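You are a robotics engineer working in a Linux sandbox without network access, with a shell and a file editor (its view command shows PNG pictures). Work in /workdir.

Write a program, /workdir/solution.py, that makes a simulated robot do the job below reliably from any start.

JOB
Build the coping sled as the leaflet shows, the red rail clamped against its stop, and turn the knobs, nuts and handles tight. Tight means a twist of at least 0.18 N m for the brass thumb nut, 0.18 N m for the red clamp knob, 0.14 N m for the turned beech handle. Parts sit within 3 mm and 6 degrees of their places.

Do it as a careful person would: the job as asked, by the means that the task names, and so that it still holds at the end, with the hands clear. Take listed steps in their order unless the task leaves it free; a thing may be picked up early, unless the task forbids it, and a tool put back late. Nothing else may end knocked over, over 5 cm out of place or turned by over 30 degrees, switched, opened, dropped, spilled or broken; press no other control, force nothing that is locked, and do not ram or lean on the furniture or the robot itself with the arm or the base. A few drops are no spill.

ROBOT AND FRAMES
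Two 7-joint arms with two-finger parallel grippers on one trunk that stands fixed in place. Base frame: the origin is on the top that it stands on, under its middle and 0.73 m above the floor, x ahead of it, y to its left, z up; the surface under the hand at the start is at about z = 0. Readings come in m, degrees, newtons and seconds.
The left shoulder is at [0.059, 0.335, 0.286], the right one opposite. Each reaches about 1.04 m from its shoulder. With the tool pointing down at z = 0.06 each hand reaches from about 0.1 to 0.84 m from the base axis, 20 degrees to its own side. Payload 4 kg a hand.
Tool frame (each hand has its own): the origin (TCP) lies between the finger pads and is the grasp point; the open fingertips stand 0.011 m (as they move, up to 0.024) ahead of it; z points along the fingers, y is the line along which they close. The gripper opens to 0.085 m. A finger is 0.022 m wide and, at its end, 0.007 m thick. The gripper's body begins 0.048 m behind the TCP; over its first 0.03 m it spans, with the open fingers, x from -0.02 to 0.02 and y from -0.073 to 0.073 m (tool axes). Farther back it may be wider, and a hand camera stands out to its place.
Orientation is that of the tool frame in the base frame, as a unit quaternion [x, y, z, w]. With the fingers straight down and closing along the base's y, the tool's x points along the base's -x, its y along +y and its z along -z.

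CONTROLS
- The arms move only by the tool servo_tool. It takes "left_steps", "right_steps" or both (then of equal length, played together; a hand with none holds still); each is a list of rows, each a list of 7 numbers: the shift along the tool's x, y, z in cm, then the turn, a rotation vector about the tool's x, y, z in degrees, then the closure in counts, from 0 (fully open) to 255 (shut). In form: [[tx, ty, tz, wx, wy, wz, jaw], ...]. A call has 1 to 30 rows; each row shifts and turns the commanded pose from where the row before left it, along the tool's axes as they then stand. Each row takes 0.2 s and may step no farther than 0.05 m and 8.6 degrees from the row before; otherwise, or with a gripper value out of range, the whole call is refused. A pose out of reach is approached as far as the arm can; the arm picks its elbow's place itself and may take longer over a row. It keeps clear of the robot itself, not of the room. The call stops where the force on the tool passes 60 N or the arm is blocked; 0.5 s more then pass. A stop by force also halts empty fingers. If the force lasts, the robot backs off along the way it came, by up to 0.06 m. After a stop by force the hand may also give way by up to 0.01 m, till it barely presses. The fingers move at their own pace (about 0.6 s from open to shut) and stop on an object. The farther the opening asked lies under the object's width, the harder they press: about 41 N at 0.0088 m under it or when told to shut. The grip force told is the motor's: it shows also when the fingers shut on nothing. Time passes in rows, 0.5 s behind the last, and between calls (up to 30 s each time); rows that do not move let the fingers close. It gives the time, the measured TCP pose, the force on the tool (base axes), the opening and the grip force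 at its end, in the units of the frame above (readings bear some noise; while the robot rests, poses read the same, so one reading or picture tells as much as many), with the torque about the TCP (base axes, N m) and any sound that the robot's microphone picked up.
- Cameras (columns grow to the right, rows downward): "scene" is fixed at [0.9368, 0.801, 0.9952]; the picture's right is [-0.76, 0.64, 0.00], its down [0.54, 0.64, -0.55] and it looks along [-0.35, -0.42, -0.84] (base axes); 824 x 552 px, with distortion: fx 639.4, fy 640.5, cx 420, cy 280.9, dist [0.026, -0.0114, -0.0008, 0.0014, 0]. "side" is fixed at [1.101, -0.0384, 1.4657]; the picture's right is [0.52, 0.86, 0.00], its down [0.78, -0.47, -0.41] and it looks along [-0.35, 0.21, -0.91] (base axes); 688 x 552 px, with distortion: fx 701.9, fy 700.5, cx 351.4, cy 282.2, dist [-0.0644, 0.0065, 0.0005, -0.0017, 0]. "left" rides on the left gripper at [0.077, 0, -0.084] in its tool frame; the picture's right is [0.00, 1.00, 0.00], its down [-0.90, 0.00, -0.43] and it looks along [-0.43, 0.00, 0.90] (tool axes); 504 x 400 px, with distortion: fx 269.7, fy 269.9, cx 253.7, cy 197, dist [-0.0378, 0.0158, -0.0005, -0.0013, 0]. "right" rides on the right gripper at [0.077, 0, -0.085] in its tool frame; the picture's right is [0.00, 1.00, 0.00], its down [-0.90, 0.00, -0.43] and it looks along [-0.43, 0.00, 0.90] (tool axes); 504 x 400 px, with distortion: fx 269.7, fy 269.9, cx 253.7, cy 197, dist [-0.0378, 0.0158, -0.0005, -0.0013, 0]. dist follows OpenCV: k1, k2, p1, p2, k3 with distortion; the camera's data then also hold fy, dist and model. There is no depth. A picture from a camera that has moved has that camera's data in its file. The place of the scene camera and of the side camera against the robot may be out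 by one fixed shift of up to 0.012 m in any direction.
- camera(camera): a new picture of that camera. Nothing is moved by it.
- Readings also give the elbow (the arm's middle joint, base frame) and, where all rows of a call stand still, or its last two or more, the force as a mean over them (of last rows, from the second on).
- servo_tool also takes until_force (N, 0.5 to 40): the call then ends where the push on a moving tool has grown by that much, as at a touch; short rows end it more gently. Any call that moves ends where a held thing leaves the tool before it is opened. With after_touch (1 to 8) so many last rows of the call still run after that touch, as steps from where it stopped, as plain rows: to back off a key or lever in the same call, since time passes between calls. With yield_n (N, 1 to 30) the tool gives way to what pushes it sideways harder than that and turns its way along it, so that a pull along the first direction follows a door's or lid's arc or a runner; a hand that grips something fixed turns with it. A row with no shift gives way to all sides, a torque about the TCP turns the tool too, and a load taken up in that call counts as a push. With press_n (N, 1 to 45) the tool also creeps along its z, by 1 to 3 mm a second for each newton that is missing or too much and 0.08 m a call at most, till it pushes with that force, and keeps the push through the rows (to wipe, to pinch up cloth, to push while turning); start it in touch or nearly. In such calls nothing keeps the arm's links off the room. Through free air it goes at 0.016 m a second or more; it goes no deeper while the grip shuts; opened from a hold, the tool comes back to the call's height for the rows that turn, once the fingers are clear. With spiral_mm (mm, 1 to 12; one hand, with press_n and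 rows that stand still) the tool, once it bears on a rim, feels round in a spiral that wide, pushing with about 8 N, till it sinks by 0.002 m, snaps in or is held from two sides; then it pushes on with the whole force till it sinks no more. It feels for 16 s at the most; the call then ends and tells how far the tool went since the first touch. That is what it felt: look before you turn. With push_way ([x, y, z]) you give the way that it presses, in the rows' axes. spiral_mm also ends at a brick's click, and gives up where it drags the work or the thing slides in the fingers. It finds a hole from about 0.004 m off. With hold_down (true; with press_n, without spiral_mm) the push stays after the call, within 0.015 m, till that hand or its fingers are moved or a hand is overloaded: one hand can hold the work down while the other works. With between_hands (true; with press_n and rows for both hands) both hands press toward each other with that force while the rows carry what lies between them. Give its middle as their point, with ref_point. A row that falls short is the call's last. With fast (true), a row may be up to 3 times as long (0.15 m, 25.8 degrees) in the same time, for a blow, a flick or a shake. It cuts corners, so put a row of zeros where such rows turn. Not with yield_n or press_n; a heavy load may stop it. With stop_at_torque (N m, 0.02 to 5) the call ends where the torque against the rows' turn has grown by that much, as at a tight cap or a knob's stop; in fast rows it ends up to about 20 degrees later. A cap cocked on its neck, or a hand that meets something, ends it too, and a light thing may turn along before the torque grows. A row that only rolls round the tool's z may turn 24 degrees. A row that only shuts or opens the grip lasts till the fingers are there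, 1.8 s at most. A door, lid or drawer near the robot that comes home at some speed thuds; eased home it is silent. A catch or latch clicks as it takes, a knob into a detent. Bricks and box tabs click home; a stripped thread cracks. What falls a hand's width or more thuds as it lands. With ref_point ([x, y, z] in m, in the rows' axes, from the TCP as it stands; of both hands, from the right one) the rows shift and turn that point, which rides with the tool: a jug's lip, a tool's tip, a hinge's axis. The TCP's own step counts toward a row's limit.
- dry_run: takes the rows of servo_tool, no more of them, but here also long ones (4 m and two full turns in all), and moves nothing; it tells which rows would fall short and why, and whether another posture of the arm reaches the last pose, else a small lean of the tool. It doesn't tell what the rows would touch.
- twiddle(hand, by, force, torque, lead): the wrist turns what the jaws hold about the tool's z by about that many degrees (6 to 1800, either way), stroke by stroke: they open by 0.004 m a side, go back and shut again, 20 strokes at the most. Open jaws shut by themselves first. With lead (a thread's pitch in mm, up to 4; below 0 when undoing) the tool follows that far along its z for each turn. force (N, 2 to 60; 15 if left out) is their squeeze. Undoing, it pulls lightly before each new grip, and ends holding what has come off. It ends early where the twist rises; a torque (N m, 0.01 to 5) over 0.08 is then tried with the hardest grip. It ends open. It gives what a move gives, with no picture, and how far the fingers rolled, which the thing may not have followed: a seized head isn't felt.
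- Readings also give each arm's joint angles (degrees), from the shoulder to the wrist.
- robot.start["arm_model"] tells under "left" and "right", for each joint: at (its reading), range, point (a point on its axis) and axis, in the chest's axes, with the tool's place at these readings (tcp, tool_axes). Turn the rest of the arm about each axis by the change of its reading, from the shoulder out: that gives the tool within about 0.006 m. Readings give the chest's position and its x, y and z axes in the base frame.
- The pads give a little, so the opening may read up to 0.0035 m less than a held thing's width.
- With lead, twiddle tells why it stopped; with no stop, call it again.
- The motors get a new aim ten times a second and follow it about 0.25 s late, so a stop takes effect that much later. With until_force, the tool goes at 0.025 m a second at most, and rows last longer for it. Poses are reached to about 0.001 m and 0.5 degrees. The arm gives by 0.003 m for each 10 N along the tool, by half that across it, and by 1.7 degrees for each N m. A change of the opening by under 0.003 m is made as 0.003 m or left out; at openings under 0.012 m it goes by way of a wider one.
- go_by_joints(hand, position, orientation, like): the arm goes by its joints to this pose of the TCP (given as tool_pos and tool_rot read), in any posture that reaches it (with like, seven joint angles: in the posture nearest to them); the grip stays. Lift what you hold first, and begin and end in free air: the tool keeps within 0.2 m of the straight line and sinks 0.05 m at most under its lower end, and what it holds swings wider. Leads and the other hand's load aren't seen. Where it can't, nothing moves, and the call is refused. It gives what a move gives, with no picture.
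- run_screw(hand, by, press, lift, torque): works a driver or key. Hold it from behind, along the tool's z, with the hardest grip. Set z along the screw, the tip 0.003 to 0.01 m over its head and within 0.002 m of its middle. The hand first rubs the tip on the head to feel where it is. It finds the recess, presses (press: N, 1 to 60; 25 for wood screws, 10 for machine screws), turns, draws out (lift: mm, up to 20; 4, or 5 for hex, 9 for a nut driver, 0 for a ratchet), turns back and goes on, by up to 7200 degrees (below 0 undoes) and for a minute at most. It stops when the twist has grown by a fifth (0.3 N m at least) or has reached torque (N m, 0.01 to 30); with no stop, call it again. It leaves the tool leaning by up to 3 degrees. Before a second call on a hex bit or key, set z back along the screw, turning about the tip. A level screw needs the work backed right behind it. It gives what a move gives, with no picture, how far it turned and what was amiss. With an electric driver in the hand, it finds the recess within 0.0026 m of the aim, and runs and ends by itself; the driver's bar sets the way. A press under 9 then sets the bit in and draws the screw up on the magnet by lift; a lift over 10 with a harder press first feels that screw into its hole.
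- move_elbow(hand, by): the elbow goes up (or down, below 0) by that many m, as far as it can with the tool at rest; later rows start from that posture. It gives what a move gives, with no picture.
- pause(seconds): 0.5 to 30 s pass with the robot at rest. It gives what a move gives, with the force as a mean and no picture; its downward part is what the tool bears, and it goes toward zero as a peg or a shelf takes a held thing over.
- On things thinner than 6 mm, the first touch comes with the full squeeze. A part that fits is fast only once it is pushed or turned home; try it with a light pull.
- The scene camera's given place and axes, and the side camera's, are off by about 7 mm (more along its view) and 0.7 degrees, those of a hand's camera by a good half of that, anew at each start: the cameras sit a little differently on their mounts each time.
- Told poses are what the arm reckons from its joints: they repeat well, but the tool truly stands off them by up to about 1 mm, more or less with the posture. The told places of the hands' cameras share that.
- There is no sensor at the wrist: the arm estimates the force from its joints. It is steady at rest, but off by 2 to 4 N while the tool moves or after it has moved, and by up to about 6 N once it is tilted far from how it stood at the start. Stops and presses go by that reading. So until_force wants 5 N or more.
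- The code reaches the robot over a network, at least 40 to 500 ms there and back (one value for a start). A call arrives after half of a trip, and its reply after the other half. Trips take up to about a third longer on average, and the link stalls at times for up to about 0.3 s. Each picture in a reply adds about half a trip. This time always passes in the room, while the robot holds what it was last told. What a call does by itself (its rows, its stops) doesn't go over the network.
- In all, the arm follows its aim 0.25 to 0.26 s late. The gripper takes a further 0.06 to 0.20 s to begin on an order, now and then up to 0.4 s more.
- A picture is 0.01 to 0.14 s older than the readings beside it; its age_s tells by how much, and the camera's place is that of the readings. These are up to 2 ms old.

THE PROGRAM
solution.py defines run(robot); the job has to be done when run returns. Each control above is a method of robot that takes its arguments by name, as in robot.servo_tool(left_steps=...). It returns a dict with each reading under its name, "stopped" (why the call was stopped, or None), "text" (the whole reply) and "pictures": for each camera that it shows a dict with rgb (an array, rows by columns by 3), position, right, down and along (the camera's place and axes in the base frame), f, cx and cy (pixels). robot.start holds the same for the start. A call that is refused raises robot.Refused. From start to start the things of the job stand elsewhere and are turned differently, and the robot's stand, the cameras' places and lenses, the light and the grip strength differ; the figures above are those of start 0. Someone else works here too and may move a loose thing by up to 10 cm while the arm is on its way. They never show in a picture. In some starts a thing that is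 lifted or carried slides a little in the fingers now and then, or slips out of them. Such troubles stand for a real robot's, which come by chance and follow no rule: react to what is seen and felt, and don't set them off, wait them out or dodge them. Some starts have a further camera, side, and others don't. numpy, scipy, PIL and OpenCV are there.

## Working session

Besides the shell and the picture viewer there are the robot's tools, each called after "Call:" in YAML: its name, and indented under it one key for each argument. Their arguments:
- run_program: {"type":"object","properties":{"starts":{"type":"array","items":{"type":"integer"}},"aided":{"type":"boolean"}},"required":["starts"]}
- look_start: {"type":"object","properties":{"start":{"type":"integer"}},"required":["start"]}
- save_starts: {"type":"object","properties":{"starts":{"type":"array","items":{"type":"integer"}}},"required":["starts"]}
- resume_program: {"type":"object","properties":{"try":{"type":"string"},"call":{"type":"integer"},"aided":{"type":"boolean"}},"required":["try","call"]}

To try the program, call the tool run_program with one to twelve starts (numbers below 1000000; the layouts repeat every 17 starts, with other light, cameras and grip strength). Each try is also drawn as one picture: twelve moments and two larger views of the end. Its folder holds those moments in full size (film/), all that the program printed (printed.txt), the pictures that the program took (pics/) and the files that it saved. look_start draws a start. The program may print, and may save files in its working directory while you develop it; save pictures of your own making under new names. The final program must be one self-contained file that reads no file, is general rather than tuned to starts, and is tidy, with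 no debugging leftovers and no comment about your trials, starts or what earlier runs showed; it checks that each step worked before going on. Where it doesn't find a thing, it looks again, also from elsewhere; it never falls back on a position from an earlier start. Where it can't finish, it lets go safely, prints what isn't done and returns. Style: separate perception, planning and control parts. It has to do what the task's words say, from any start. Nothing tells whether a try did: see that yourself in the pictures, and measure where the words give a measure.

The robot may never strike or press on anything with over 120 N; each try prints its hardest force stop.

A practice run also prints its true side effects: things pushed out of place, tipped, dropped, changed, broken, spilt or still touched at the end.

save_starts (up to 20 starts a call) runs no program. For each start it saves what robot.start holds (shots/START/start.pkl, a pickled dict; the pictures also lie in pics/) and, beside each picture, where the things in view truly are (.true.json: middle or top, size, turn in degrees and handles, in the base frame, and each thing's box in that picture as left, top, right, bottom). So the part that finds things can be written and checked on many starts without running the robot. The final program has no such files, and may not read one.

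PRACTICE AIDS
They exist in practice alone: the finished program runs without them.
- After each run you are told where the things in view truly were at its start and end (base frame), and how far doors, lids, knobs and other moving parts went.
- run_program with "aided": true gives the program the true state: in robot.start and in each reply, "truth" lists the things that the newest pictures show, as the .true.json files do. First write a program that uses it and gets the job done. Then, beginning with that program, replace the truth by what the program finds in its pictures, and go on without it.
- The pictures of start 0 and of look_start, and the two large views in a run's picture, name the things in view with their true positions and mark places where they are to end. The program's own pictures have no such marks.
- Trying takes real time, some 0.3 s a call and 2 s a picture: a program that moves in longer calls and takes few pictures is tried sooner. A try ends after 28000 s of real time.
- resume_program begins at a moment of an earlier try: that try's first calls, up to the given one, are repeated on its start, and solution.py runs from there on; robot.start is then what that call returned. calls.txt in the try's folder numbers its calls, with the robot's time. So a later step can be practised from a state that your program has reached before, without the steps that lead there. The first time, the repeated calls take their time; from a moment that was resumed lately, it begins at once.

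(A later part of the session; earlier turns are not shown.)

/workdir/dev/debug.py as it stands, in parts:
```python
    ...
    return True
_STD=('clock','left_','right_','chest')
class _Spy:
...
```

```bash
cd /workdir; sed -i "s/_STD=('clock','left_','right_','chest')/_STD=('clock','left_','right_','chest','left joints allow','right joints allow')/" dev/debug.py; cat > dev/lg.sh <<'E'
#!/bin/bash
# lg.sh run from to [grep -v pattern]
awk "/STEP $2 /,/STEP $3 /" /workdir/runs/$1/log.txt | sed 's/left joints allow[^]]*\]//; s/right joints allow[^]]*\]//' | grep -v '^   >> *$' | grep -v "^   stop:\|changed by as much\|torque grew${4:+\\|$4}" | cut -c1-${W:-175}
E
chmod +x dev/lg.sh; grep -n -h "leant" runs/013_start*/log.txt | sed 's/left joints allow[^]]*\]//' | cut -c1-220 | head -4; grep -c leant runs/013_start*/log.txt; dev/lg.sh 013_start4 9 99 "fly\|aim"
```

```text
369:   >>  | the left upper arm leant on something, up to 14 N
371:   >>  | the left upper arm leant on something, up to 14 N
372:   >>  | the left upper arm leant on something, up to 16 N
373:   >>  | the left upper arm leant on something, up to 16 N
runs/013_start0/log.txt:0
runs/013_start2/log.txt:8
runs/013_start3/log.txt:0
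runs/013_start4/log.txt:0
STEP 9 knob clock 479.0 real 732 cpu 63
  t=479 move knob [0.6   0.612 0.022] tilt 0 sc 0.74 left c0.1 tilts 0/0 w37 gaps 8/4 drop 0 -> place
   w051 base 0.56 [-0.  -0.2 -0. ] [-0.  -0.  -0.1] slack [ 0.1 -0.6  0.2] | knob 0.72 [-0.  -0.6  0. ] [ 0.1 -0.3 -0.1]
   gripped w 37.9/37.1 F 43.9 off [-0.4  0.8  0.8]
   w052 base 0.56 [-0.   0.2  0. ] [ 0. -0. -0.] slack [-0.2 -0.2 -0.3] | held 0.52 [-0.2 -0.1 -0. ] [ 0.   0.4 -0. ]
   w053 base 0.50 [-0.3 -0.2 -0. ] [-0.  0.  0.] slack [-0.3 -0.5 -0.2] | held 0.51 [-0.2 -0.  -0.1] [ 0.   0.2 -0. ]
   in: above 6.5 (depth 6.9 travel 9.4) side [-0.3  0.1] F [-1.4  1.7 -0.7]
   stroke 0 178 above 6.5->5.8 side [0.4 0.2] F [-0.4  1.8  2.6] Tz 0.2 j7 90.8 w 0.0379
   >> left hand out of reach, approached as far as the arm can: row 1
   stroke 1 300 above 6.2->5.2 side [0.8 0.5] F [-0.9  1.1  3.5] Tz 0.19 j7 143.0 w 0.0379
   stroke 2 300 above 5.5->4.6 side [1. 0.] F [-1.   0.8  2.8] Tz 0.18 j7 146.5 w 0.0379
   stroke 3 300 above 4.7->3.7 side [ 1.1 -2. ] F [0.1 0.9 1.6] Tz 0.22 j7 146.6 w 0.0384
   stroke 4 300 above 3.3->2.4 side [ 1.6 -2.2] F [-0.9  2.1  3.4] Tz 0.18 j7 145.7 w 0.0379
   stroke 5 300 above 1.8->1.3 side [ 1.3 -1.8] F [ 2.5  1.3 -0.6] Tz 0.17 j7 65.7 w 0.0379
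   top up Tz 0.14 F [ 1.4 -2.  -0.5]
   top up Tz 0.21 F [1.3 1.8 0.3]
   top up Tz 0.28 F [ 1.   1.6 -1. ]
   top up Tz 0.11 F [ 0.8 -0.3  0.2]
   top up Tz 0.22 F [ 0.4  0.1 -0.7]
   >> left hand out of reach, approached as far as the arm can: row 1
   looked round [0.511 0.137 0.081] missing {}
  t=641 move knob [0.511 0.135 0.061] tilt 0 sc 0.70 left c0.1 tilts 0/0 w37 gaps 8/4 drop 0 -> place
   w058 base 0.57 [-0.1 -0.3 -0. ] [ 0.  -0.   0.1] slack [-0.3 -0.2 -0.2] | knob 0.65 [-0.2  0.4  0. ] [ 0.2 -0.5 -0.6]
   gripped w 37.9/37.1 F 43.6 off [ 0.4 -0.2  0.3]
   w059 base 0.06 [ 0.   0.2 -0. ] [-0. -0. -0.] slack [-0.1  0.1  0. ] | held 0.60 [ 0.5 -0.  -1.3] [ 0.   2.1 -0.1]
   looked round [0.489 0.173 0.   ] missing {}
   w063 base 0.05 [-0.6 -0.9  0. ] [ 0. -0. -1.] slack [-0.6 -0.5 -0.1] | held 0.63 [ 0.  0. -0.] [ 0.   0.1 -0. ]
   w064 base 0.09 [-0.9  1.1  0. ] [ 0.  -0.   0.3] slack [-0.5 -0.3 -0.1] | held 0.61 [-0. -0. -0.] [ 0. -0.  0.]
   in: above 7.5 (depth 6.9 travel 9.4) side [-1.  -0.2] F [  0.3   0.2 -12.3]
   stroke 0 190 above 7.5->7.0 side [-1.6  1.1] F [  1.4  -0.2 -12.3] Tz 0.25 j7 11.8 w 0.0379
   top up Tz -0.14 F [  1.2   0.5 -14.1]
   top up Tz 0.44 F [ 1.5 -0.9 -8.7]
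   tight 0.44 after 1 strokes above 7.0
   w065 base 0.08 [ 0.2  0.6 -0. ] [-0.   0.  -0.2] slack [-0.5 -0.6 -0. ] | knob 0.54 [-2.9 -1.9  1.4] [ 0.1 -0.5 -0.1]
   placed knob ok=False seen False 0.54 off [-0.8  3.7  1.4] tilt 0.5 yaw -5.4
STEP 10 knob clock 700.0 real 1164 cpu 73
  t=700 move knob [0.665 0.61  0.022] tilt 0 sc 0.72 left c0.2 tilts 0/0 w37 gaps 8/4 drop 0 -> place
   w066 base 0.08 [0. 0. 0.] [ 0.  0. -0.] slack [-0.  -0.8  0.2] | knob 0.71 [-0.2 -0.6  0. ] [ 0.5 -0.6 -0.3]
   gripped w 38.4/37.1 F 43.6 off [ 0.3 -0.5 -0. ]
   w067 base 0.07 [-0.   0.2  0. ] [-0.  -0.   0.1] slack [-0.1 -0.5  0.1] | held 0.53 [-0.7 -0.1 -0.2] [ 0.   0.4 -0. ]
   >> left hand out of reach, approached as far as the arm can: row 1
   looked round [0.373 0.142 0.   ] missing {}
   w069 base 0.07 [-0.7 -0.6 -0. ] [0.  0.  0.2] slack [0.1 0.  0.2] | held 0.58 [-0.1 -0.  -0.1] [ 0.   0.1 -0. ]
   w070 base 0.08 [-0.1 -1.1  0. ] [ 0. -0. -0.] slack [-0.1 -0.5  0.3] | held 0.59 [-0.  0. -0.] [ 0.   0.1 -0. ]
   in: above 6.0 (depth 6.9 travel 9.4) side [-0.  -0.1] F [ 0.6 -0.1 -1. ]
   stroke 0 143 above 6.0->4.5 side [ 0.3 -0.7] F [ 1.2  0.8 -1. ] Tz 0.21 j7 51.7 w 0.0379
   >> left hand out of reach, approached as far as the arm can: row 1
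   looked round [0.374 0.184 0.08 ] missing {'knob': 1}
   NO PLAN
```

```bash
cd /workdir; sed -n '355,385p' runs/013_start2/log.txt | sed 's/left joints allow[^]]*\]//; s/right joints allow[^]]*\]//' | grep -v '^   >> *$' | cut -c1-190; grep -n leant runs/013_start2/log.txt | cut -d: -f1 | tr '\n' ' '; cat runs/013_start2/printed.txt; dev/lg.sh 013_start2 0 99 "fly\|aim\|   w[0-9]\|gripped\|stroke\|top up\|>>" | cut -c1-150
```

```text
   in: above 6.9 (depth 6.9 travel 9.4) side [-0.1 -0.2] F [ 0.2 -0.6 -0.1]
   stroke 0 177 above 6.9->6.0 side [0.8 0.3] F [ 2.2 -2.1  2.4] Tz 0.16 j7 98.1 w 0.0379
   >> left hand out of reach, approached as far as the arm can: row 1
   >>  | the left upper arm leant on something, up to 14 N
   stroke 1 300 above 5.8->4.1 side [0.7 1.4] F [-2.2  1.  -0.2] Tz 0.0 j7 154.2 w 0.0379
   >>  | the left upper arm leant on something, up to 14 N
   >>  | the left upper arm leant on something, up to 16 N
   >>  | the left upper arm leant on something, up to 16 N
   stroke 2 300 above 4.7->3.6 side [1.5 1.4] F [1.8 0.8 2.5] Tz 0.05 j7 155.2 w 0.0379
369 371 372 373 389 391 392 393 Looking again: the pillar isn't where it was.
Looking again: the nut slipped out.
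STEP 0 fence clock 50.1 real 142 cpu 41
  t=50 move fence [ 0.409 -0.046  0.014] tilt 0 sc 0.85 left c1.0 tilts 0/0 w76 gaps 5/4 drop 0 -> place
   in: above -0.3 (depth -1.0 travel 43.4) side [-0.1 -0.3] F [ 1.2 -1.3  0. ]
   placed fence ok=True seen True 0.81 off [-0.   0.1 -0.2] tilt 0.1 yaw 0.0
STEP 1 fence clock 111.3 real 199 cpu 44
  t=111 move fence [ 0.689 -0.043  0.014] tilt 0 sc 0.80 right c1.1 tilts 15/15 w40 gaps 8/4 drop 0 -> place
   in: above -0.1 (depth -1.0 travel 43.4) side [0.5 0.9] F [ 0.9 -0.6  2.6]
   placed fence ok=True seen True 0.72 off [-0.2 -0.6  0. ] tilt 0.1 yaw 0.2
STEP 2 backer clock 146.4 real 237 cpu 45
  t=146 move backer [ 0.693 -0.137  0.019] tilt 0 sc 0.87 right c0.2 tilts 0/0 w36 gaps 8/4 drop 0 -> place
   in: above -0.1 (depth -1.0 travel 0) side [-0.3  0.3] F [1.  1.8 2.4]
   placed backer ok=True seen True 0.86 off [ 0.5 -0.2 -0.6] tilt 0.3 yaw 0.2
STEP 3 rail clock 177.8 real 272 cpu 47
  t=178 move rail [ 0.487 -0.158  0.019] tilt 0 sc 0.84 left c1.1 tilts 0/0 w36 gaps 8/4 drop 0 -> place
   in: above 0.1 (depth -1.0 travel 12) side [ 0.  -0.4] F [ 0.3 -1.   0.1]
   placed rail ok=True seen True 0.84 off [0.2 0.2 0.2] tilt 0.0 yaw 0.0
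STEP 4 peg clock 218.2 real 323 cpu 50
  t=218 move peg [ 0.486 -0.084  0.03 ] tilt 0 sc 0.78 left c0.2 tilts 0/0 w15 gaps 8/4 drop 1 -> place
   in: above 0.8 (depth 1.2 travel 30.2) side [-0.   0.2] F [ 2.  -2.1 -1.4]
   placed peg ok=True seen True 0.60 off [-0.4 -0.  -0.1] tilt 0.2 yaw -14.8
STEP 5 peg clock 248.3 real 365 cpu 52
  t=248 move peg [ 0.601 -0.119  0.03 ] tilt 0 sc 0.76 right c0.2 tilts 0/0 w15 gaps 8/4 drop 1 -> place
   in: above 1.5 (depth 1.4 travel 30.2) side [ 0.1 -1.1] F [0.9 0.  0.6]
   placed peg ok=True seen True 0.60 off [-0.3 -0.2 -0. ] tilt 0.2 yaw 14.9
STEP 6 collar clock 283.0 real 406 cpu 53
  t=283 move collar [0.6   0.375 0.013] tilt 0 sc 0.77 left c0.6 tilts 0/0 w20 gaps 8/4 drop 0 -> place
   in: above -0.0 (depth -1.0 travel 31.4) side [ 0.5 -0.4] F [-1.4 -0.1  1. ]
   placed collar ok=True seen True 0.55 off [-0.8  0.1 -0.2] tilt 0.0 yaw -14.7
STEP 7 collar clock 319.6 real 451 cpu 56
  t=320 move collar [0.714 0.451 0.005] tilt 0 sc 0.81 left c1.0 tilts 0/0 w20 gaps 8/3 drop 0 -> place
   in: above -0.1 (depth 0.0 travel 31.4) side [-0.5 -0.6] F [ 1.4  0.9 -1.2]
   placed collar ok=True seen True 0.57 off [ 0.5 -0.2  0.1] tilt 0.1 yaw -0.1
STEP 8 bar clock 350.6 real 493 cpu 58
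  t=351 move bar [0.442 0.364 0.014] tilt 0 sc 0.87 left c0.6 tilts 0/0 w26 gaps 8/4 drop 0 -> place
   in: above -0.1 (depth -1.0 travel 21.4) side [0.  0.2] F [ 1.3  0.1 -1.7]
   placed bar ok=True seen True 0.84 off [ 0.8 -0.4 -0.8] tilt 0.1 yaw -0.0
STEP 9 knob clock 380.4 real 536 cpu 60
  t=380 move knob [0.63  0.578 0.022] tilt 0 sc 0.74 left c0.1 tilts 0/0 w37 gaps 8/4 drop 0 -> place
   in: above 6.9 (depth 6.9 travel 9.4) side [-0.1 -0.2] F [ 0.2 -0.6 -0.1]
   placed knob ok=True seen True 0.60 off [0.3 1.3 1.4] tilt 0.3 yaw 62.8
STEP 10 knob clock 564.9 real 904 cpu 62
  t=565 move knob [0.501 0.657 0.013] tilt 180 sc 0.72 left c9.1 tilts 45/45 w42 gaps 8/4 drop 0 -> rest 90 [0.54  0.675 0.019]
   looked round [0.54  0.675 0.019] missing {}
  t=625 move knob [0.541 0.675 0.019] tilt 90 sc 0.63 left c3.6 tilts 45/45 w42 gaps 8/4 drop 0 -> rest 0 [0.58  0.675 0.013]
  t=661 move knob [0.579 0.676 0.013] tilt 0 sc 0.59 left c0.1 tilts 0/0 w37 gaps 8/4 drop 0 -> place
   in: above 8.0 (depth 6.9 travel 9.4) side [-0.3  0.6] F [-0.4  1.5 -0.7]
   placed knob ok=True seen False 0.37 off [-0.3 -1.7  1.3] tilt 0.2 yaw 23.5
STEP 11 pillar clock 819.0 real 1292 cpu 69
  t=819 move pillar [0.557 0.411 0.028] tilt 0 sc 0.70 left c0.1 tilts 0/0 w18 gaps 8/4 drop 0 -> place
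   looked round [0.557 0.411 0.028] missing {}
  t=836 move pillar [0.557 0.409 0.028] tilt 0 sc 0.69 left c0.1 tilts 0/0 w18 gaps 8/4 drop 0 -> place
   in: above -0.4 (depth -1.0 travel 61.4) side [-0.1 -0.3] F [ 1.2  0.2 -0.1]
   placed pillar ok=True seen True 0.64 off [-0.4  0.1  0. ] tilt 0.2 yaw 0.1
STEP 12 pillar clock 869.4 real 1346 cpu 74
  t=869 move pillar [0.553 0.52  0.028] tilt 0 sc 0.60 left c0.1 tilts 0/0 w18 gaps 8/4 drop 0 -> place
   in: above -0.1 (depth -1.0 travel 61.4) side [-0.2 -0.3] F [1.2 0.8 2.7]
   placed pillar ok=True seen True 0.70 off [-0.7 -0.1 -0.1] tilt 0.2 yaw -14.7
STEP 13 visor clock 901.2 real 1388 cpu 76
  t=901 move visor [ 0.547 -0.239  0.023] tilt 0 sc 0.78 right c0.3 tilts 0/0 w48 gaps 8/4 drop 0 -> place
   looked round [ 0.547  0.17  -0.   ] missing {}
   in: above -0.2 (depth -1.0 travel 21.4) side [-0.2 -0. ] F [0.2 0.1 5. ]
   placed visor ok=True seen True 0.72 off [ 0.  -0.3 -0. ] tilt 0.1 yaw -0.1
STEP 14 washer clock 940.3 real 1443 cpu 78
  t=940 move washer [0.603 0.452 0.019] tilt 0 sc 0.85 left c0.2 tilts 0/0 w20 gaps 8/4 drop 2 -> place
   in: above 3.1 (depth 2.1 travel 13.4) side [0.1 0.4] F [ 1.6 -0.7 -0.5]
   placed washer ok=True seen True 0.37 off [0.3 0.7 0.3] tilt 0.1 yaw -0.2
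STEP 15 washer clock 971.9 real 1476 cpu 79
  t=972 move washer [0.663 0.454 0.019] tilt 0 sc 0.81 left c0.2 tilts 0/0 w20 gaps 8/4 drop 2 -> place
   in: above 2.4 (depth 2.3 travel 13.4) side [0.2 0. ] F [ 1.4  1.5 -0.7]
   placed washer ok=True seen True 0.64 off [-0.4 -0.1 -0. ] tilt 0.1 yaw -15.4
STEP 16 nut clock 1000.2 real 1512 cpu 80
  t=1000 move nut [0.66  0.515 0.016] tilt 0 sc 0.75 left c0.1 tilts 0/0 w26 gaps 8/4 drop 0 -> place
   in: above 5.9 (depth 5.9 travel 8.4) side [0.6 0.3] F [ 1.9  0.  -2.2]
   looked round [0.645 0.065 0.085] missing {'nut': 1}
  t=1300 move nut [0.6   0.512 0.017] tilt 0 sc 0.76 left c0.1 tilts 0/0 w26 gaps 8/4 drop 0 -> place
   in: above 14.0 (depth 5.9 travel 8.4) side [-0.2 -0.3] F [-0.2  0.2  0.9]
   in: above 17.2 (depth 5.9 travel 8.4) side [0.6 0.7] F [-0.6 -0.7  3.3]
   in: above 16.9 (depth 5.9 travel 8.4) side [ 3.3 -0.8] F [ 0.7 -0.7  1.7]
   in: above 17.0 (depth 5.9 travel 8.4) side [-0.3  0.9] F [ 0.  -0.5  2.4]
   in: above 16.8 (depth 5.9 travel 8.4) side [ 0.7 -2.1] F [-0.2 -0.2  0.5]
   in: above 16.6 (depth 5.9 travel 8.4) side [-0.6 -0.7] F [-0.2  0.5  1.6]
   in: above 16.6 (depth 5.9 travel 8.4) side [3.7 0.3] F [ 1.  -1.6  0.6]
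   in: above 17.1 (depth 5.9 travel 8.4) side [-0.5  1.2] F [ 0.2 -0.7  2.5]
   placed nut ok=False seen True 0.45 off [-0.4  0.4 -0. ] tilt 0.2 yaw 30.4
STEP 17 nut clock 1373.9 real 2606 cpu 90
   NO PLAN
```

```bash
cd /workdir; dev/lg.sh 013_start2 16 17 "fly\|aim" | head -42 | cut -c1-150; grep -h "thud\|sound\|click\|crack\|heard" runs/013_start*/log.txt | head -5
```

```text
STEP 16 nut clock 1000.2 real 1512 cpu 80
  t=1000 move nut [0.66  0.515 0.016] tilt 0 sc 0.75 left c0.1 tilts 0/0 w26 gaps 8/4 drop 0 -> place
   w081 base 0.64 [-0.3 -1.1  0. ] [ 0. -0. -0.] slack [-0.1 -0.7 -0.5] | nut 0.69 [-0.  -0.1  0. ] [-0.   0.2  0. ]
   gripped w 26.4/26.2 F 25.0 off [ 0.1 -1.  -0.4]
   w082 base 0.77 [0.5 1.2 0. ] [-0. -0.  0.] slack [ 0.4 -0.8  0. ] | held 0.59 [-0.3 -0.  -0.1] [-0. -0. -0.]
   w083 base 0.76 [-0.  0. -0.] [-0.  -0.   0.1] slack [ 0.4 -0.6 -0.3] | held 0.58 [-0.1 -0.  -0. ] [-0.  -0.1 -0. ]
   in: above 5.9 (depth 5.9 travel 8.4) side [0.6 0.3] F [ 1.9  0.  -2.2]
   stroke 0 163 above 5.9->6.0 side [1.3 0.1] F [-1.8  2.6  1.7] Tz -0.06 j7 103.9 w 0.026
   >> left hand out of reach, approached as far as the arm can: row 1
   stroke 1 300 above 6.4->6.1 side [ 2.6 -0.1] F [ 0.2 -1.2  2.9] Tz 0.11 j7 156.0 w 0.026
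   stroke 2 300 above 6.4->5.8 side [3.8 0.2] F [-0.8 -0.2  3.1] Tz -0.01 j7 154.9 w 0.026
   stroke 3 300 above 5.5->5.2 side [5.4 0.1] F [-2.5  0.7  2.2] Tz 0.08 j7 156.4 w 0.026
   stroke 4 300 above 5.5->4.8 side [5.9 0.4] F [-1.3  0.3  3.1] Tz 0.04 j7 155.6 w 0.026
   stroke 5 300 above 5.4->4.9 side [6.8 0.2] F [-0.7 -0.2  2.4] Tz 0.05 j7 156.1 w 0.026
   stroke 6 300 above 4.6->4.4 side [7.8 0.1] F [ 0.8 -1.4  1.5] Tz 0.07 j7 156.1 w 0.026
   stroke 7 300 above 5.0->3.6 side [9.7 0.7] F [ 1.3  0.1 -1.4] Tz 0.04 j7 116.0 w 0.0264
   top up Tz 0.31 F [ 0.5 -0.1 -1.6]
   top up Tz 0.28 F [ 1.4  0.1 -1.7]
   top up Tz 0.27 F [ 2.1 -0.9 -0.7]
   top up Tz 0.18 F [ 3.  -2.4 -1. ]
   top up Tz 0.08 F [ 1.5 -0.6  0.8]
   stroke 8 300 above 3.9->1.6 side [9.9 2.6] F [ 0.4 -0.6 -0.4] Tz -0.02 j7 -68.6 w 0.0264
   top up Tz 0.28 F [ 1.1  1.7 -1. ]
   top up Tz 0.22 F [ 0.8 -0.3 -0.3]
   top up Tz 0.22 F [ 1.6 -0.9 -1. ]
   top up Tz 0.18 F [-0.1 -1.   0.3]
   top up Tz 0.17 F [ 1.4 -0.6 -0.8]
   stroke 9 300 above 1.2->-1.5 side [10.   2.5] F [-0.5  2.3 -1.4] Tz -0.07 j7 -80.8 w 0.026
   top up Tz 0.3 F [-0.9  1.5 -1.2]
   top up Tz 0.16 F [ 0.3 -1.  -0.6]
   top up Tz 0.25 F [ 0.5 -0.2 -1.3]
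   top up Tz 0.27 F [1.6 0.5 0.2]
   top up Tz 0.12 F [ 0.9 -0.8 -1.7]
   stroke 10 300 above -1.9->-4.1 side [9.7 0.9] F [-0.1  0.5 -1.3] Tz -0.08 j7 -101.2 w 0.026
   top up Tz 0.3 F [ 0.6 -1.5 -1. ]
   top up Tz 0.25 F [ 0.8 -0.2 -0.6]
   top up Tz 0.28 F [ 1.3 -0.7  1. ]
   top up Tz 0.25 F [ 1.8 -0.5 -0.6]
   top up Tz 0.19 F [-0.6 -1.3 -0.7]
   stroke 11 300 above -3.3->-6.9 side [8.5 0.9] F [ 2.3 -0.5 -0.9] Tz 0.0 j7 -33.5 w 0.026
   top up Tz 0.11 F [-0.1 -0.5 -1. ]
   top up Tz 0.32 F [ 1.4  0.  -0.4]
```

```bash
cd /workdir; dev/lg.sh 013_start3 0 99 "fly\|aim\|   w[0-9]\|gripped\|stroke [0-9]\|top up\|>>\|STEP" | cut -c1-140 | sed 's/gaps.*drop//; s/ side .*//' 
```

```text
  t=61 move fence [ 0.543 -0.054  0.014] tilt 0 sc 0.82 left c0.7 tilts 0/0 w40  0 -> place
   in: above 0.6 (depth -1.0 travel 43.4)
   placed fence ok=True seen True 0.76 off [ 0.  -0.2 -0.1] tilt 0.3 yaw -0.0
  t=134 move fence [ 0.675 -0.011  0.012] tilt 18 sc 0.79 left c1.1 tilts 18/0 w76  0 -> place
   in: above -0.5 (depth -1.0 travel 43.4)
   placed fence ok=True seen True 0.75 off [ 0.9  0.4 -0.2] tilt 0.5 yaw -0.1
  t=175 move backer [ 0.666 -0.163  0.019] tilt 0 sc 0.88 left c1.0 tilts 30/30 w36  0 -> place
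   in: above 0.7 (depth -1.0 travel 0)
   placed backer ok=True seen True 0.87 off [ 0.3 -0.3 -0.3] tilt 0.1 yaw -0.0
  t=222 move rail [ 0.501 -0.169  0.019] tilt 0 sc 0.85 left c1.3 tilts 0/0 w36  0 -> place
   in: above 0.9 (depth -1.0 travel 12)
   placed rail ok=True seen True 0.85 off [-0.7  0.1  0.3] tilt 0.4 yaw 0.2
  t=265 move peg [ 0.401 -0.065  0.022] tilt 0 sc 0.72 left c0.2 tilts 0/0 w15  2 -> place
   in: above 2.0 (depth 1.6 travel 30.2)
   placed peg ok=True seen True 0.55 off [ 0.4 -0.  -0.2] tilt 0.2 yaw -0.2
  t=307 move peg [0.591 0.064 0.006] tilt 83 sc 0.70 right c2.6 tilts 38/45 w15  3 -> place
   in: above 3.6 (depth 3.0 travel 30.2)
   placed peg ok=True seen True 0.49 off [ 0.3 -0.3 -0.3] tilt 0.1 yaw -75.2
  t=354 move collar [0.496 0.451 0.013] tilt 0 sc 0.77 left c0.6 tilts 0/0 w20  0 -> place
   in: above -0.6 (depth -1.0 travel 31.4)
   placed collar ok=True seen True 0.56 off [ 0.3  0.4 -0.1] tilt 0.1 yaw 0.1
  t=399 move collar [0.554 0.415 0.013] tilt 0 sc 0.75 left c0.7 tilts 0/0 w20  0 -> place
   in: above -0.6 (depth -1.0 travel 31.4)
   placed collar ok=True seen True 0.52 off [ 0.4 -0.3 -0.3] tilt 0.0 yaw -44.5
  t=436 move bar [0.45  0.379 0.014] tilt 0 sc 0.82 left c0.8 tilts 0/0 w26  0 -> place
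   in: above -0.6 (depth -1.0 travel 21.4)
   placed bar ok=True seen True 0.84 off [ 1.2 -0.   0.3] tilt 0.1 yaw 0.0
  t=475 move knob [0.48  0.525 0.022] tilt 0 sc 0.78 left c0.1 tilts 0/0 w37  0 -> place
   in: above 6.7 (depth 6.9 travel 9.4)
   tight 0.4 after 8 strokes above -0.4
   placed knob ok=True seen True 0.64 off [0.1 0.1 0.3] tilt 0.3 yaw 62.5
  t=689 move knob [0.656 0.602 0.022] tilt 0 sc 0.70 left c0.1 tilts 0/0 w37  0 -> place
   in: above 7.0 (depth 6.9 travel 9.4)
   looked round [0.603 0.158 0.08 ] missing {'pillar': 1}
  t=943 move knob [0.605 0.157 0.06 ] tilt 0 sc 0.67 left c0.1 tilts 0/0 w37  0 -> place
   looked round [0.579 0.192 0.   ] missing {'pillar': 1}
   in: above 11.4 (depth 6.9 travel 9.4)
   in: above 14.5 (depth 6.9 travel 9.4)
   in: above 13.4 (depth 6.9 travel 9.4)
   in: above 13.4 (depth 6.9 travel 9.4)
   in: above 13.8 (depth 6.9 travel 9.4)
   in: above 13.6 (depth 6.9 travel 9.4)
   in: above 13.9 (depth 6.9 travel 9.4)
   in: above 12.9 (depth 6.9 travel 9.4)
   placed knob ok=False seen False 0.11 off [ 0.7  0.1 -0.1] tilt 0.6 yaw 48.8
  t=1062 move pillar [0.408 0.417 0.029] tilt 0 sc 0.67 left c0.1 tilts 0/0 w18  0 -> place
   looked round [0.408 0.417 0.029] missing {}
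  t=1081 move pillar [0.408 0.417 0.028] tilt 0 sc 0.70 left c0.1 tilts 0/0 w18  0 -> place
   looked round [ 0.573  0.269 -0.   ] missing {}
   in: above 18.7 (depth -1.0 travel 61.4)
   in: above 3.6 (depth -1.0 travel 61.4)
   in: above 3.3 (depth -1.0 travel 61.4)
   in: above 3.8 (depth -1.0 travel 61.4)
   in: above 3.7 (depth -1.0 travel 61.4)
   in: above 4.0 (depth -1.0 travel 61.4)
   in: above 3.2 (depth -1.0 travel 61.4)
   in: above 5.5 (depth -1.0 travel 61.4)
   placed pillar ok=False seen False 0.22 off [ 4.6 -0.9  0.5] tilt 0.7 yaw -30.0
  t=1210 move pillar [0.447 0.419 0.029] tilt 0 sc 0.46 left c0.1 tilts 0/0 w18  0 -> place
   looked round [ 0.553  0.266 -0.   ] missing {}
   in: above 15.8 (depth -1.0 travel 61.4)
   in: above 20.2 (depth -1.0 travel 61.4)
   in: above 15.7 (depth -1.0 travel 61.4)
   in: above 18.9 (depth -1.0 travel 61.4)
   in: above 23.9 (depth -1.0 travel 61.4)
   in: above 14.5 (depth -1.0 travel 61.4)
   in: above 14.2 (depth -1.0 travel 61.4)
   in: above 15.7 (depth -1.0 travel 61.4)
   placed pillar ok=False seen False 0.19 off [ 3.  -2.4 -0.2] tilt 0.2 yaw -29.1
  t=1329 move visor [ 0.569 -0.244  0.022] tilt 0 sc 0.76 left c1.1 tilts 30/30 w48  0 -> place
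   looked round [ 0.539  0.25  -0.   ] missing {}
   in: above 30.4 (depth -1.0 travel 21.4)
   in: above 5.5 (depth -1.0 travel 21.4)
   in: above 5.4 (depth -1.0 travel 21.4)
   in: above 6.3 (depth -1.0 travel 21.4)
   in: above 7.2 (depth -1.0 travel 21.4)
   in: above 7.2 (depth -1.0 travel 21.4)
   in: above 8.4 (depth -1.0 travel 21.4)
   in: above 7.9 (depth -1.0 travel 21.4)
   placed visor ok=False seen False 0.35 off [1.1 3.  0.6] tilt 0.0 yaw -0.2
  t=1459 move washer [0.655 0.444 0.019] tilt 0 sc 0.82 left c0.2 tilts 0/0 w20  3 -> place
   looked round [0.655 0.444 0.019] missing {}
  t=1476 move washer [0.654 0.443 0.02 ] tilt 0 sc 0.83 left c0.2 tilts 0/0 w20  3 -> place
   looked round [ 0.536  0.234 -0.   ] missing {}
   in: above 14.7 (depth 2.9 travel 13.4)
   in: above 14.2 (depth 2.9 travel 13.4)
   in: above 14.7 (depth 2.9 travel 13.4)
   in: above 4.0 (depth 2.9 travel 13.4)
   placed washer ok=True seen False 0.27 off [1.6 1.1 0.7] tilt 0.1 yaw -46.4
  t=1562 move washer [0.594 0.442 0.019] tilt 0 sc 0.83 left c0.3 tilts 0/0 w20  3 -> place
   in: above 16.5 (depth 2.9 travel 13.4)
   in: above 17.7 (depth 2.9 travel 13.4)
   in: above 15.2 (depth 2.9 travel 13.4)
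   in: above 14.7 (depth 2.9 travel 13.4)
   in: above 14.4 (depth 2.9 travel 13.4)
   in: above 14.2 (depth 2.9 travel 13.4)
   in: above 14.2 (depth 2.9 travel 13.4)
   in: above 14.7 (depth 2.9 travel 13.4)
   placed washer ok=False seen False 0.06 off [-1.3  1.3  0.6] tilt 0.0 yaw -29.1
  t=1663 move nut [0.593 0.502 0.016] tilt 0 sc 0.77 left c0.1 tilts 0/0 w26  0 -> place
   looked round [ 0.543  0.238 -0.   ] missing {}
   in: above 10.6 (depth 5.9 travel 8.4)
   in: above 8.3 (depth 5.9 travel 8.4)
   in: above 9.8 (depth 5.9 travel 8.4)
   in: above 9.1 (depth 5.9 travel 8.4)
   in: above 8.9 (depth 5.9 travel 8.4)
   in: above 8.7 (depth 5.9 travel 8.4)
   in: above 11.8 (depth 5.9 travel 8.4)
   in: above 8.3 (depth 5.9 travel 8.4)
   placed nut ok=False seen False 0.33 off [ 1.5 -0.2  0.8] tilt 0.1 yaw -0.3
  t=1778 move nut [0.661 0.488 0.016] tilt 0 sc 0.76 left c0.1 tilts 0/0 w26  0 -> place
   in: above 10.7 (depth 5.9 travel 8.4)
   in: above 7.4 (depth 5.9 travel 8.4)
   tight 0.39 after 8 strokes above -0.9
   placed nut ok=True seen False 0.27 off [-6.7  1.  -0.4] tilt 0.3 yaw 29.2
  t=2010 move handle [0.424 0.474 0.025] tilt 88 sc 0.67 left c4.0 tilts 43/45 w32  0 -> rest 0 [0.504 0.536 0.046]
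   looked round [0.424 0.474 0.025] missing {}
  t=2033 move handle [0.424 0.471 0.025] tilt 87 sc 0.80 left c3.9 tilts 42/45 w32  0 -> rest 0 [0.504 0.536 0.046]
   looked round [0.424 0.471 0.025] missing {}
  t=2054 move handle [0.424 0.471 0.025] tilt 87 sc 0.80 left c3.9 tilts 42/45 w32  0 -> rest 0 [0.504 0.536 0.046]
  t=2096 move handle [0.505 0.536 0.046] tilt 0 sc 0.42 left c0.1 tilts 0/0 w32  0 -> place
   in: above 9.5 (depth 8.9 travel 11.4)
   tight 0.39 after 5 strokes above 2.5
   placed handle ok=False seen True 0.57 off [ 1.8 -0.5  2.1] tilt 1.7 yaw 10.9
  t=2221 move handle [0.445 0.678 0.016] tilt 89 sc 0.69 left c4.0 tilts 44/45 w32  0 -> rest 0 [0.544 0.656 0.038]
   looked round [0.55  0.646 0.091] missing {}
  t=2285 move handle [0.551 0.69  0.016] tilt 88 sc 0.79 left c4.6 tilts 31/60 w32  0 -> rest 0 [0.552 0.656 0.038]
   looked round [0.551 0.69  0.016] missing {}
  t=2313 move handle [0.551 0.69  0.016] tilt 87 sc 0.78 left c4.6 tilts 31/60 w32  0 -> rest 0 [0.552 0.656 0.038]
  t=2352 move handle [0.552 0.656 0.038] tilt 0 sc 0.59 left c0.1 tilts 0/0 w32  0 -> place
   in: above 10.0 (depth 8.9 travel 11.4)
   tight 0.51 after 5 strokes above 5.0
   placed handle ok=False seen False 0.39 off [0.7 0.4 0.4] tilt 1.4 yaw 44.3
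```

```bash
cd /workdir; for s in 0 2 3 4; do grep gripped runs/013_start$s/log.txt | awk '{printf "%s:%s ",$3,$5}'; echo; done; grep -n "servo" runs/013_start0/calls.txt | awk 'NR>300 && NR<345{printf "%s ", $2}'; echo; grep -h ">>" runs/013_start*/log.txt | sed 's/left joints allow[^]]*\]//; s/right joints allow[^]]*\]//; s/[0-9]\+/N/g' | sort | uniq -c | sort -rn | cut -c1-220 | head -20
```

```text
40.0/39.9:41.0 40.0/39.9:40.0 40.0/39.9:41.0 36.1/36.1:40.8 36.1/36.1:41.0 15.6/15.4:40.7 16.1/15.4:40.9 20.0/20.0:40.9 18.5/20.0:40.3 26.0/26.0:40.9 38.1/37.1:40.7 38.1/37.1:41.1 16.7/18.0:40.8 16.5/18.0:40.6 48.0/47.7:41.0 20.0/20.0:40.7 18.7/20.0:40.7 26.8/26.2:40.8 26.8/26.2:40.9 31.2/32.0:40.4 31.7/32.0:40.7 31.2/32.0:41.1 31.2/32.0:40.9 
76.0/76.0:24.7 40.0/39.9:25.0 36.0/36.1:25.0 36.0/36.1:24.8 15.6/15.4:25.1 16.1/15.4:24.5 19.6/20.0:24.9 19.6/20.0:24.5 26.0/26.0:25.3 37.9/37.1:24.9 42.8/41.7:24.8 43.2/41.7:24.4 38.4/37.1:25.3 18.0/18.0:24.7 18.0/18.0:24.7 48.0/47.7:24.9 19.6/20.0:25.0 19.6/20.0:24.5 26.4/26.2:25.0 26.4/26.2:24.7 
40.0/39.9:38.9 76.0/76.0:39.3 36.0/36.1:38.7 36.0/36.1:38.5 15.8/15.4:38.7 15.5/15.4:39.2 19.1/20.0:39.1 18.7/20.0:35.7 25.9/26.0:38.8 38.2/37.1:38.1 38.2/37.1:39.1 38.2/37.1:38.8 17.6/18.0:39.0 16.9/18.0:38.6 47.9/47.7:39.1 20.2/20.0:39.0 20.2/20.0:38.7 26.3/26.2:39.0 26.3/26.2:39.0 31.7/32.0:38.8 31.7/32.0:38.2 31.7/32.0:38.6 31.7/32.0:38.9 31.7/32.0:39.1 
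40.0/39.9:43.6 40.0/39.9:44.0 36.0/36.1:43.5 36.0/36.1:43.4 16.1/15.4:43.9 16.1/15.4:43.5 19.9/20.0:43.5 18.7/20.0:43.6 26.0/26.0:43.9 37.9/37.1:43.9 37.9/37.1:43.6 38.4/37.1:43.6 
589.3 590.8 591.6 601.4 608.0 609.6 611.4 616.4 617.4 618.4 619.4 620.7 621.5 628.1 635.1 636.0 637.0 642.0 643.0 644.0 645.0 646.3 647.1 653.7 657.4 658.5 659.5 660.5 661.5 662.6 663.4 665.4 666.6 667.6 673.5 677.6 681.6 682.6 683.7 684.7 686.1 687.6 690.0 692.9 
   2953    >> 
    135    >>  | stopped in row N (left hand): the force on the tool changed by as much as was asked; the commanded pose now lies on the row's line, as far along as the tool got
     34    >> left hand out of reach, approached as far as the arm can: row N
     24    >>  | stopped in row N (left hand): the torque grew by the amount asked; the commanded pose is now the measured one
      8    >>  | the left upper arm leant on something, up to N N
      3    >> right hand out of reach, approached as far as the arm can: row N
      3    >>  | stopped in row N (left hand): the held thing left the tool; the commanded pose is now the measured one
```

```bash
cd /workdir; for s in 0 2 3; do grep -B4 "looked round" runs/013_start$s/log.txt | grep "   w[0-9]" | sed "s/^/$s/" | cut -c1-170; done
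```

```text
0   w071 base 0.11 [ 0.4  1.7 -0. ] [0.  0.  0.6] slack [ 1.1 -0.4 -0.1] | held 0.68 [ 0.1 -0.1 -1.8] [ 0.   0.2 -0.2]
2   w068 base 0.22 [ 0.1  0.6 -0. ] [-0.  0.  0.] slack [-0.5 -1.1  0.4] | held 0.62 [-0.  -0.1 -0.1] [ 0.   0.2 -0.2]
```

```bash
cd /workdir; for s in 0 2 3; do grep -v ">>\|  fly" runs/013_start$s/log.txt | grep -B1 "looked round" | grep "   w[0-9]" | sed "s/^/$s/" | cut -c1-170; done
```

```text
0   w054 base 0.10 [ 0.8  0.4 -0. ] [0.  0.  0.1] slack [-0.5  0.6  0.3] | held 0.65 [ 0. -0. -0.] [-0.   0.3 -0. ]
0   w071 base 0.11 [ 0.4  1.7 -0. ] [0.  0.  0.6] slack [ 1.1 -0.4 -0.1] | held 0.68 [ 0.1 -0.1 -1.8] [ 0.   0.2 -0.2]
0   w092 base 0.57 [0. 0. 0.] [-0. -0.  0.] slack [-0.6  0.7  0.4] | handle 0.12 [1.7 1.1 0. ] [-0.9 -0.  -0.7]
2   w043 base 0.67 [0.  0.1 0. ] [0. 0. 0.] slack [-0.1 -0.2 -0. ] | knob 0.59 [ 0.7 -0.5  0. ] [ 0.1 -1.5  0.1]
2   w055 base 0.30 [-3.4  0.4 -0. ] [-0.  0. -2.] slack [ 0.3 -0.8 -0.2] | pillar 0.60 [-0.1 -0.6  0. ] [-0.1  0.   0. ]
2   w068 base 0.22 [ 0.1  0.6 -0. ] [-0.  0.  0.] slack [-0.5 -1.1  0.4] | held 0.62 [-0.  -0.1 -0.1] [ 0.   0.2 -0.2]
3   w048 base 0.03 [ 0.2  0.3 -0. ] [-0.  -0.  -0.3] slack [-0.6  0.2  0.1] | held 0.48 [-0.2 -0.   0. ] [-0.   0.4  0. ]
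3   w062 base 0.03 [2.  2.2 0. ] [0.  0.  0.3] slack [ 0.1 -0.4  0.4] | pillar 0.61 [ 0.  -0.2  0. ] [-0.1  0.1  0. ]
3   w067 base 0.31 [ 1.1  4.5 -0. ] [ 0.  -0.   0.9] slack [-0.4 -1.2  0.2] | held 0.45 [-0.3 -0.  -0.1] [-0.   0.1  0. ]
3   w082 base 0.30 [ 0.9 -1.8 -0. ] [ 0.  -0.  -1.3] slack [-0.2 -0.4 -0. ] | held 0.47 [-0.1  0.1 -0.1] [ 0.  0. -0.]
3   w097 base 0.04 [-4.7 -1.  -0. ] [ 0.  -0.  -1.3] slack [-0.7  0.4  0.6] | held 0.51 [-0.5 -0.1 -0.3] [ 0.   0.2 -0. ]
3   w111 base 0.34 [-2.5  3.3  0. ] [-0.   0.  -1.2] slack [-0.6 -0.7 -0.2] | washer 0.74 [-1.2 -1.2  0. ] [ 0.   0.1 -0. ]
3   w116 base 0.24 [ 2.2  1.8 -0. ] [-0.   0.  -1.8] slack [-0.1 -0.6  0.4] | held 0.29 [-0.4 -0.  -0.2] [-0. -0. -0.]
3   w138 base 0.30 [ 1.4  7.  -0. ] [0.  0.  1.4] slack [ 0.1 -0.5  0.9] | held 0.68 [ 0.2 -0.  -0.9] [ 0. -1.  0.]
3   w157 base 0.29 [-5.5  7.2 -0. ] [-0.  -0.   0.4] slack [-0.8 -0.2 -0. ] | handle 0.69 [ 0.4 -2.   0. ] [0.8 0.6 0.2]
3   w161 base 0.29 [-4.  -1.1 -0. ] [-0.  -0.   0.3] slack [-0.6 -0.3 -0.1] | handle 0.71 [0.  0.2 0. ] [0.1 0.  0.1]
3   w173 base 0.55 [ 0.  0. -0.] [-0.  0.  0.] slack [-0.  -0.4  0. ] | held 0.47 [ 1.1 -0.  -0.8] [ 0.  -0.6  0. ]
3   w178 base 0.29 [-1.9  3.3 -0. ] [-0.   0.   0.9] slack [-0.4 -0.3 -0.4] | handle 0.67 [0.3 0.2 0. ] [ 0.4  0.  -0. ]
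```

```bash
cd /workdir; dev/lg.sh 013_start0 5 6 "fly\|aim\|in:" | cut -c1-150 | head -12; python3 - <<'E'
import cv2,numpy as np,glob
fs=sorted(glob.glob('/workdir/runs/013_start0/v02[6-9]*.jpg')+glob.glob('/workdir/runs/013_start0/v03[0-1]*.jpg'))
ims=[cv2.putText(cv2.resize(cv2.imread(f)[300:560,380:640],None,fx=2,fy=2),f[-14:-4],(5,20),0,0.7,(0,255,255),2) for f in fs]
cv2.imwrite('/tmp/m.png',np.vstack([np.hstack(ims[:3]),np.hstack(ims[3:6])]))
E
```

```text
STEP 5 peg clock 290.5 real 420 cpu 60
  t=290 move peg [ 0.451 -0.076  0.031] tilt 5 sc 0.58 left c0.4 tilts 5/0 w15 gaps 8/4 drop 0 -> place
   w026 base 0.69 [ 0.4  0.  -0. ] [-0.  -0.  -0.3] slack [-0.3  0.8  0.2] | peg 0.50 [ 0.3 -0.1 -0. ] [-0.6 -1.3  0. ]
  t=295 move peg [ 0.452 -0.076  0.03 ] tilt 0 sc 0.50 left c0.4 tilts 0/0 w15 gaps 8/4 drop 2 -> place
   w027 base 0.69 [0. 0. 0.] [-0.  0. -0.] slack [-0.4  0.7 -0.1] | peg 0.53 [ 0.7  0.2 -0. ] [0.3 0.2 0. ]
   gripped w 16.1/15.4 F 40.9 off [0.  0.4 0.6]
   w028 base 0.56 [-0.  -0.1  0. ] [ 0.  -0.   0.2] slack [-1.2  0.9 -0.1] | held 0.56 [-0.3  0.  -0.1] [ 0.   0.2 -0. ]
   w029 base 0.53 [-0.5  0.  -0. ] [-0.  0.  0.] slack [-0.6  0.8  0.1] | held 0.58 [-0.1 -0.  -0. ] [ 0.  0. -0.]
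   w030 base 0.52 [-0.  -0.2 -0. ] [ 0.  0. -0.] slack [-0.4  0.6  0.2] | held 0.61 [-0. -0. -0.] [ 0. -0. -0.]
   w031 base 0.53 [-0.1  0.   0. ] [-0.  -0.   0.1] slack [-0.7  0.9 -0.1] | held 0.60 [-0.  0. -0.] [ 0. -0. -0.]
   w032 base 0.50 [-0.   0.1  0. ] [-0.  -0.  -0.2] slack [-0.6  0.8  0.2] | held 0.38 [0.1 0.  0. ] [ 0.  -0.1 -0. ]
   w033 base 0.50 [-0. -0. -0.] [0. 0. 0.] slack [-0.6  0.7  0.3] | held 0.39 [-0.  0. -0.] [ 0.  -0.1  0. ]
```

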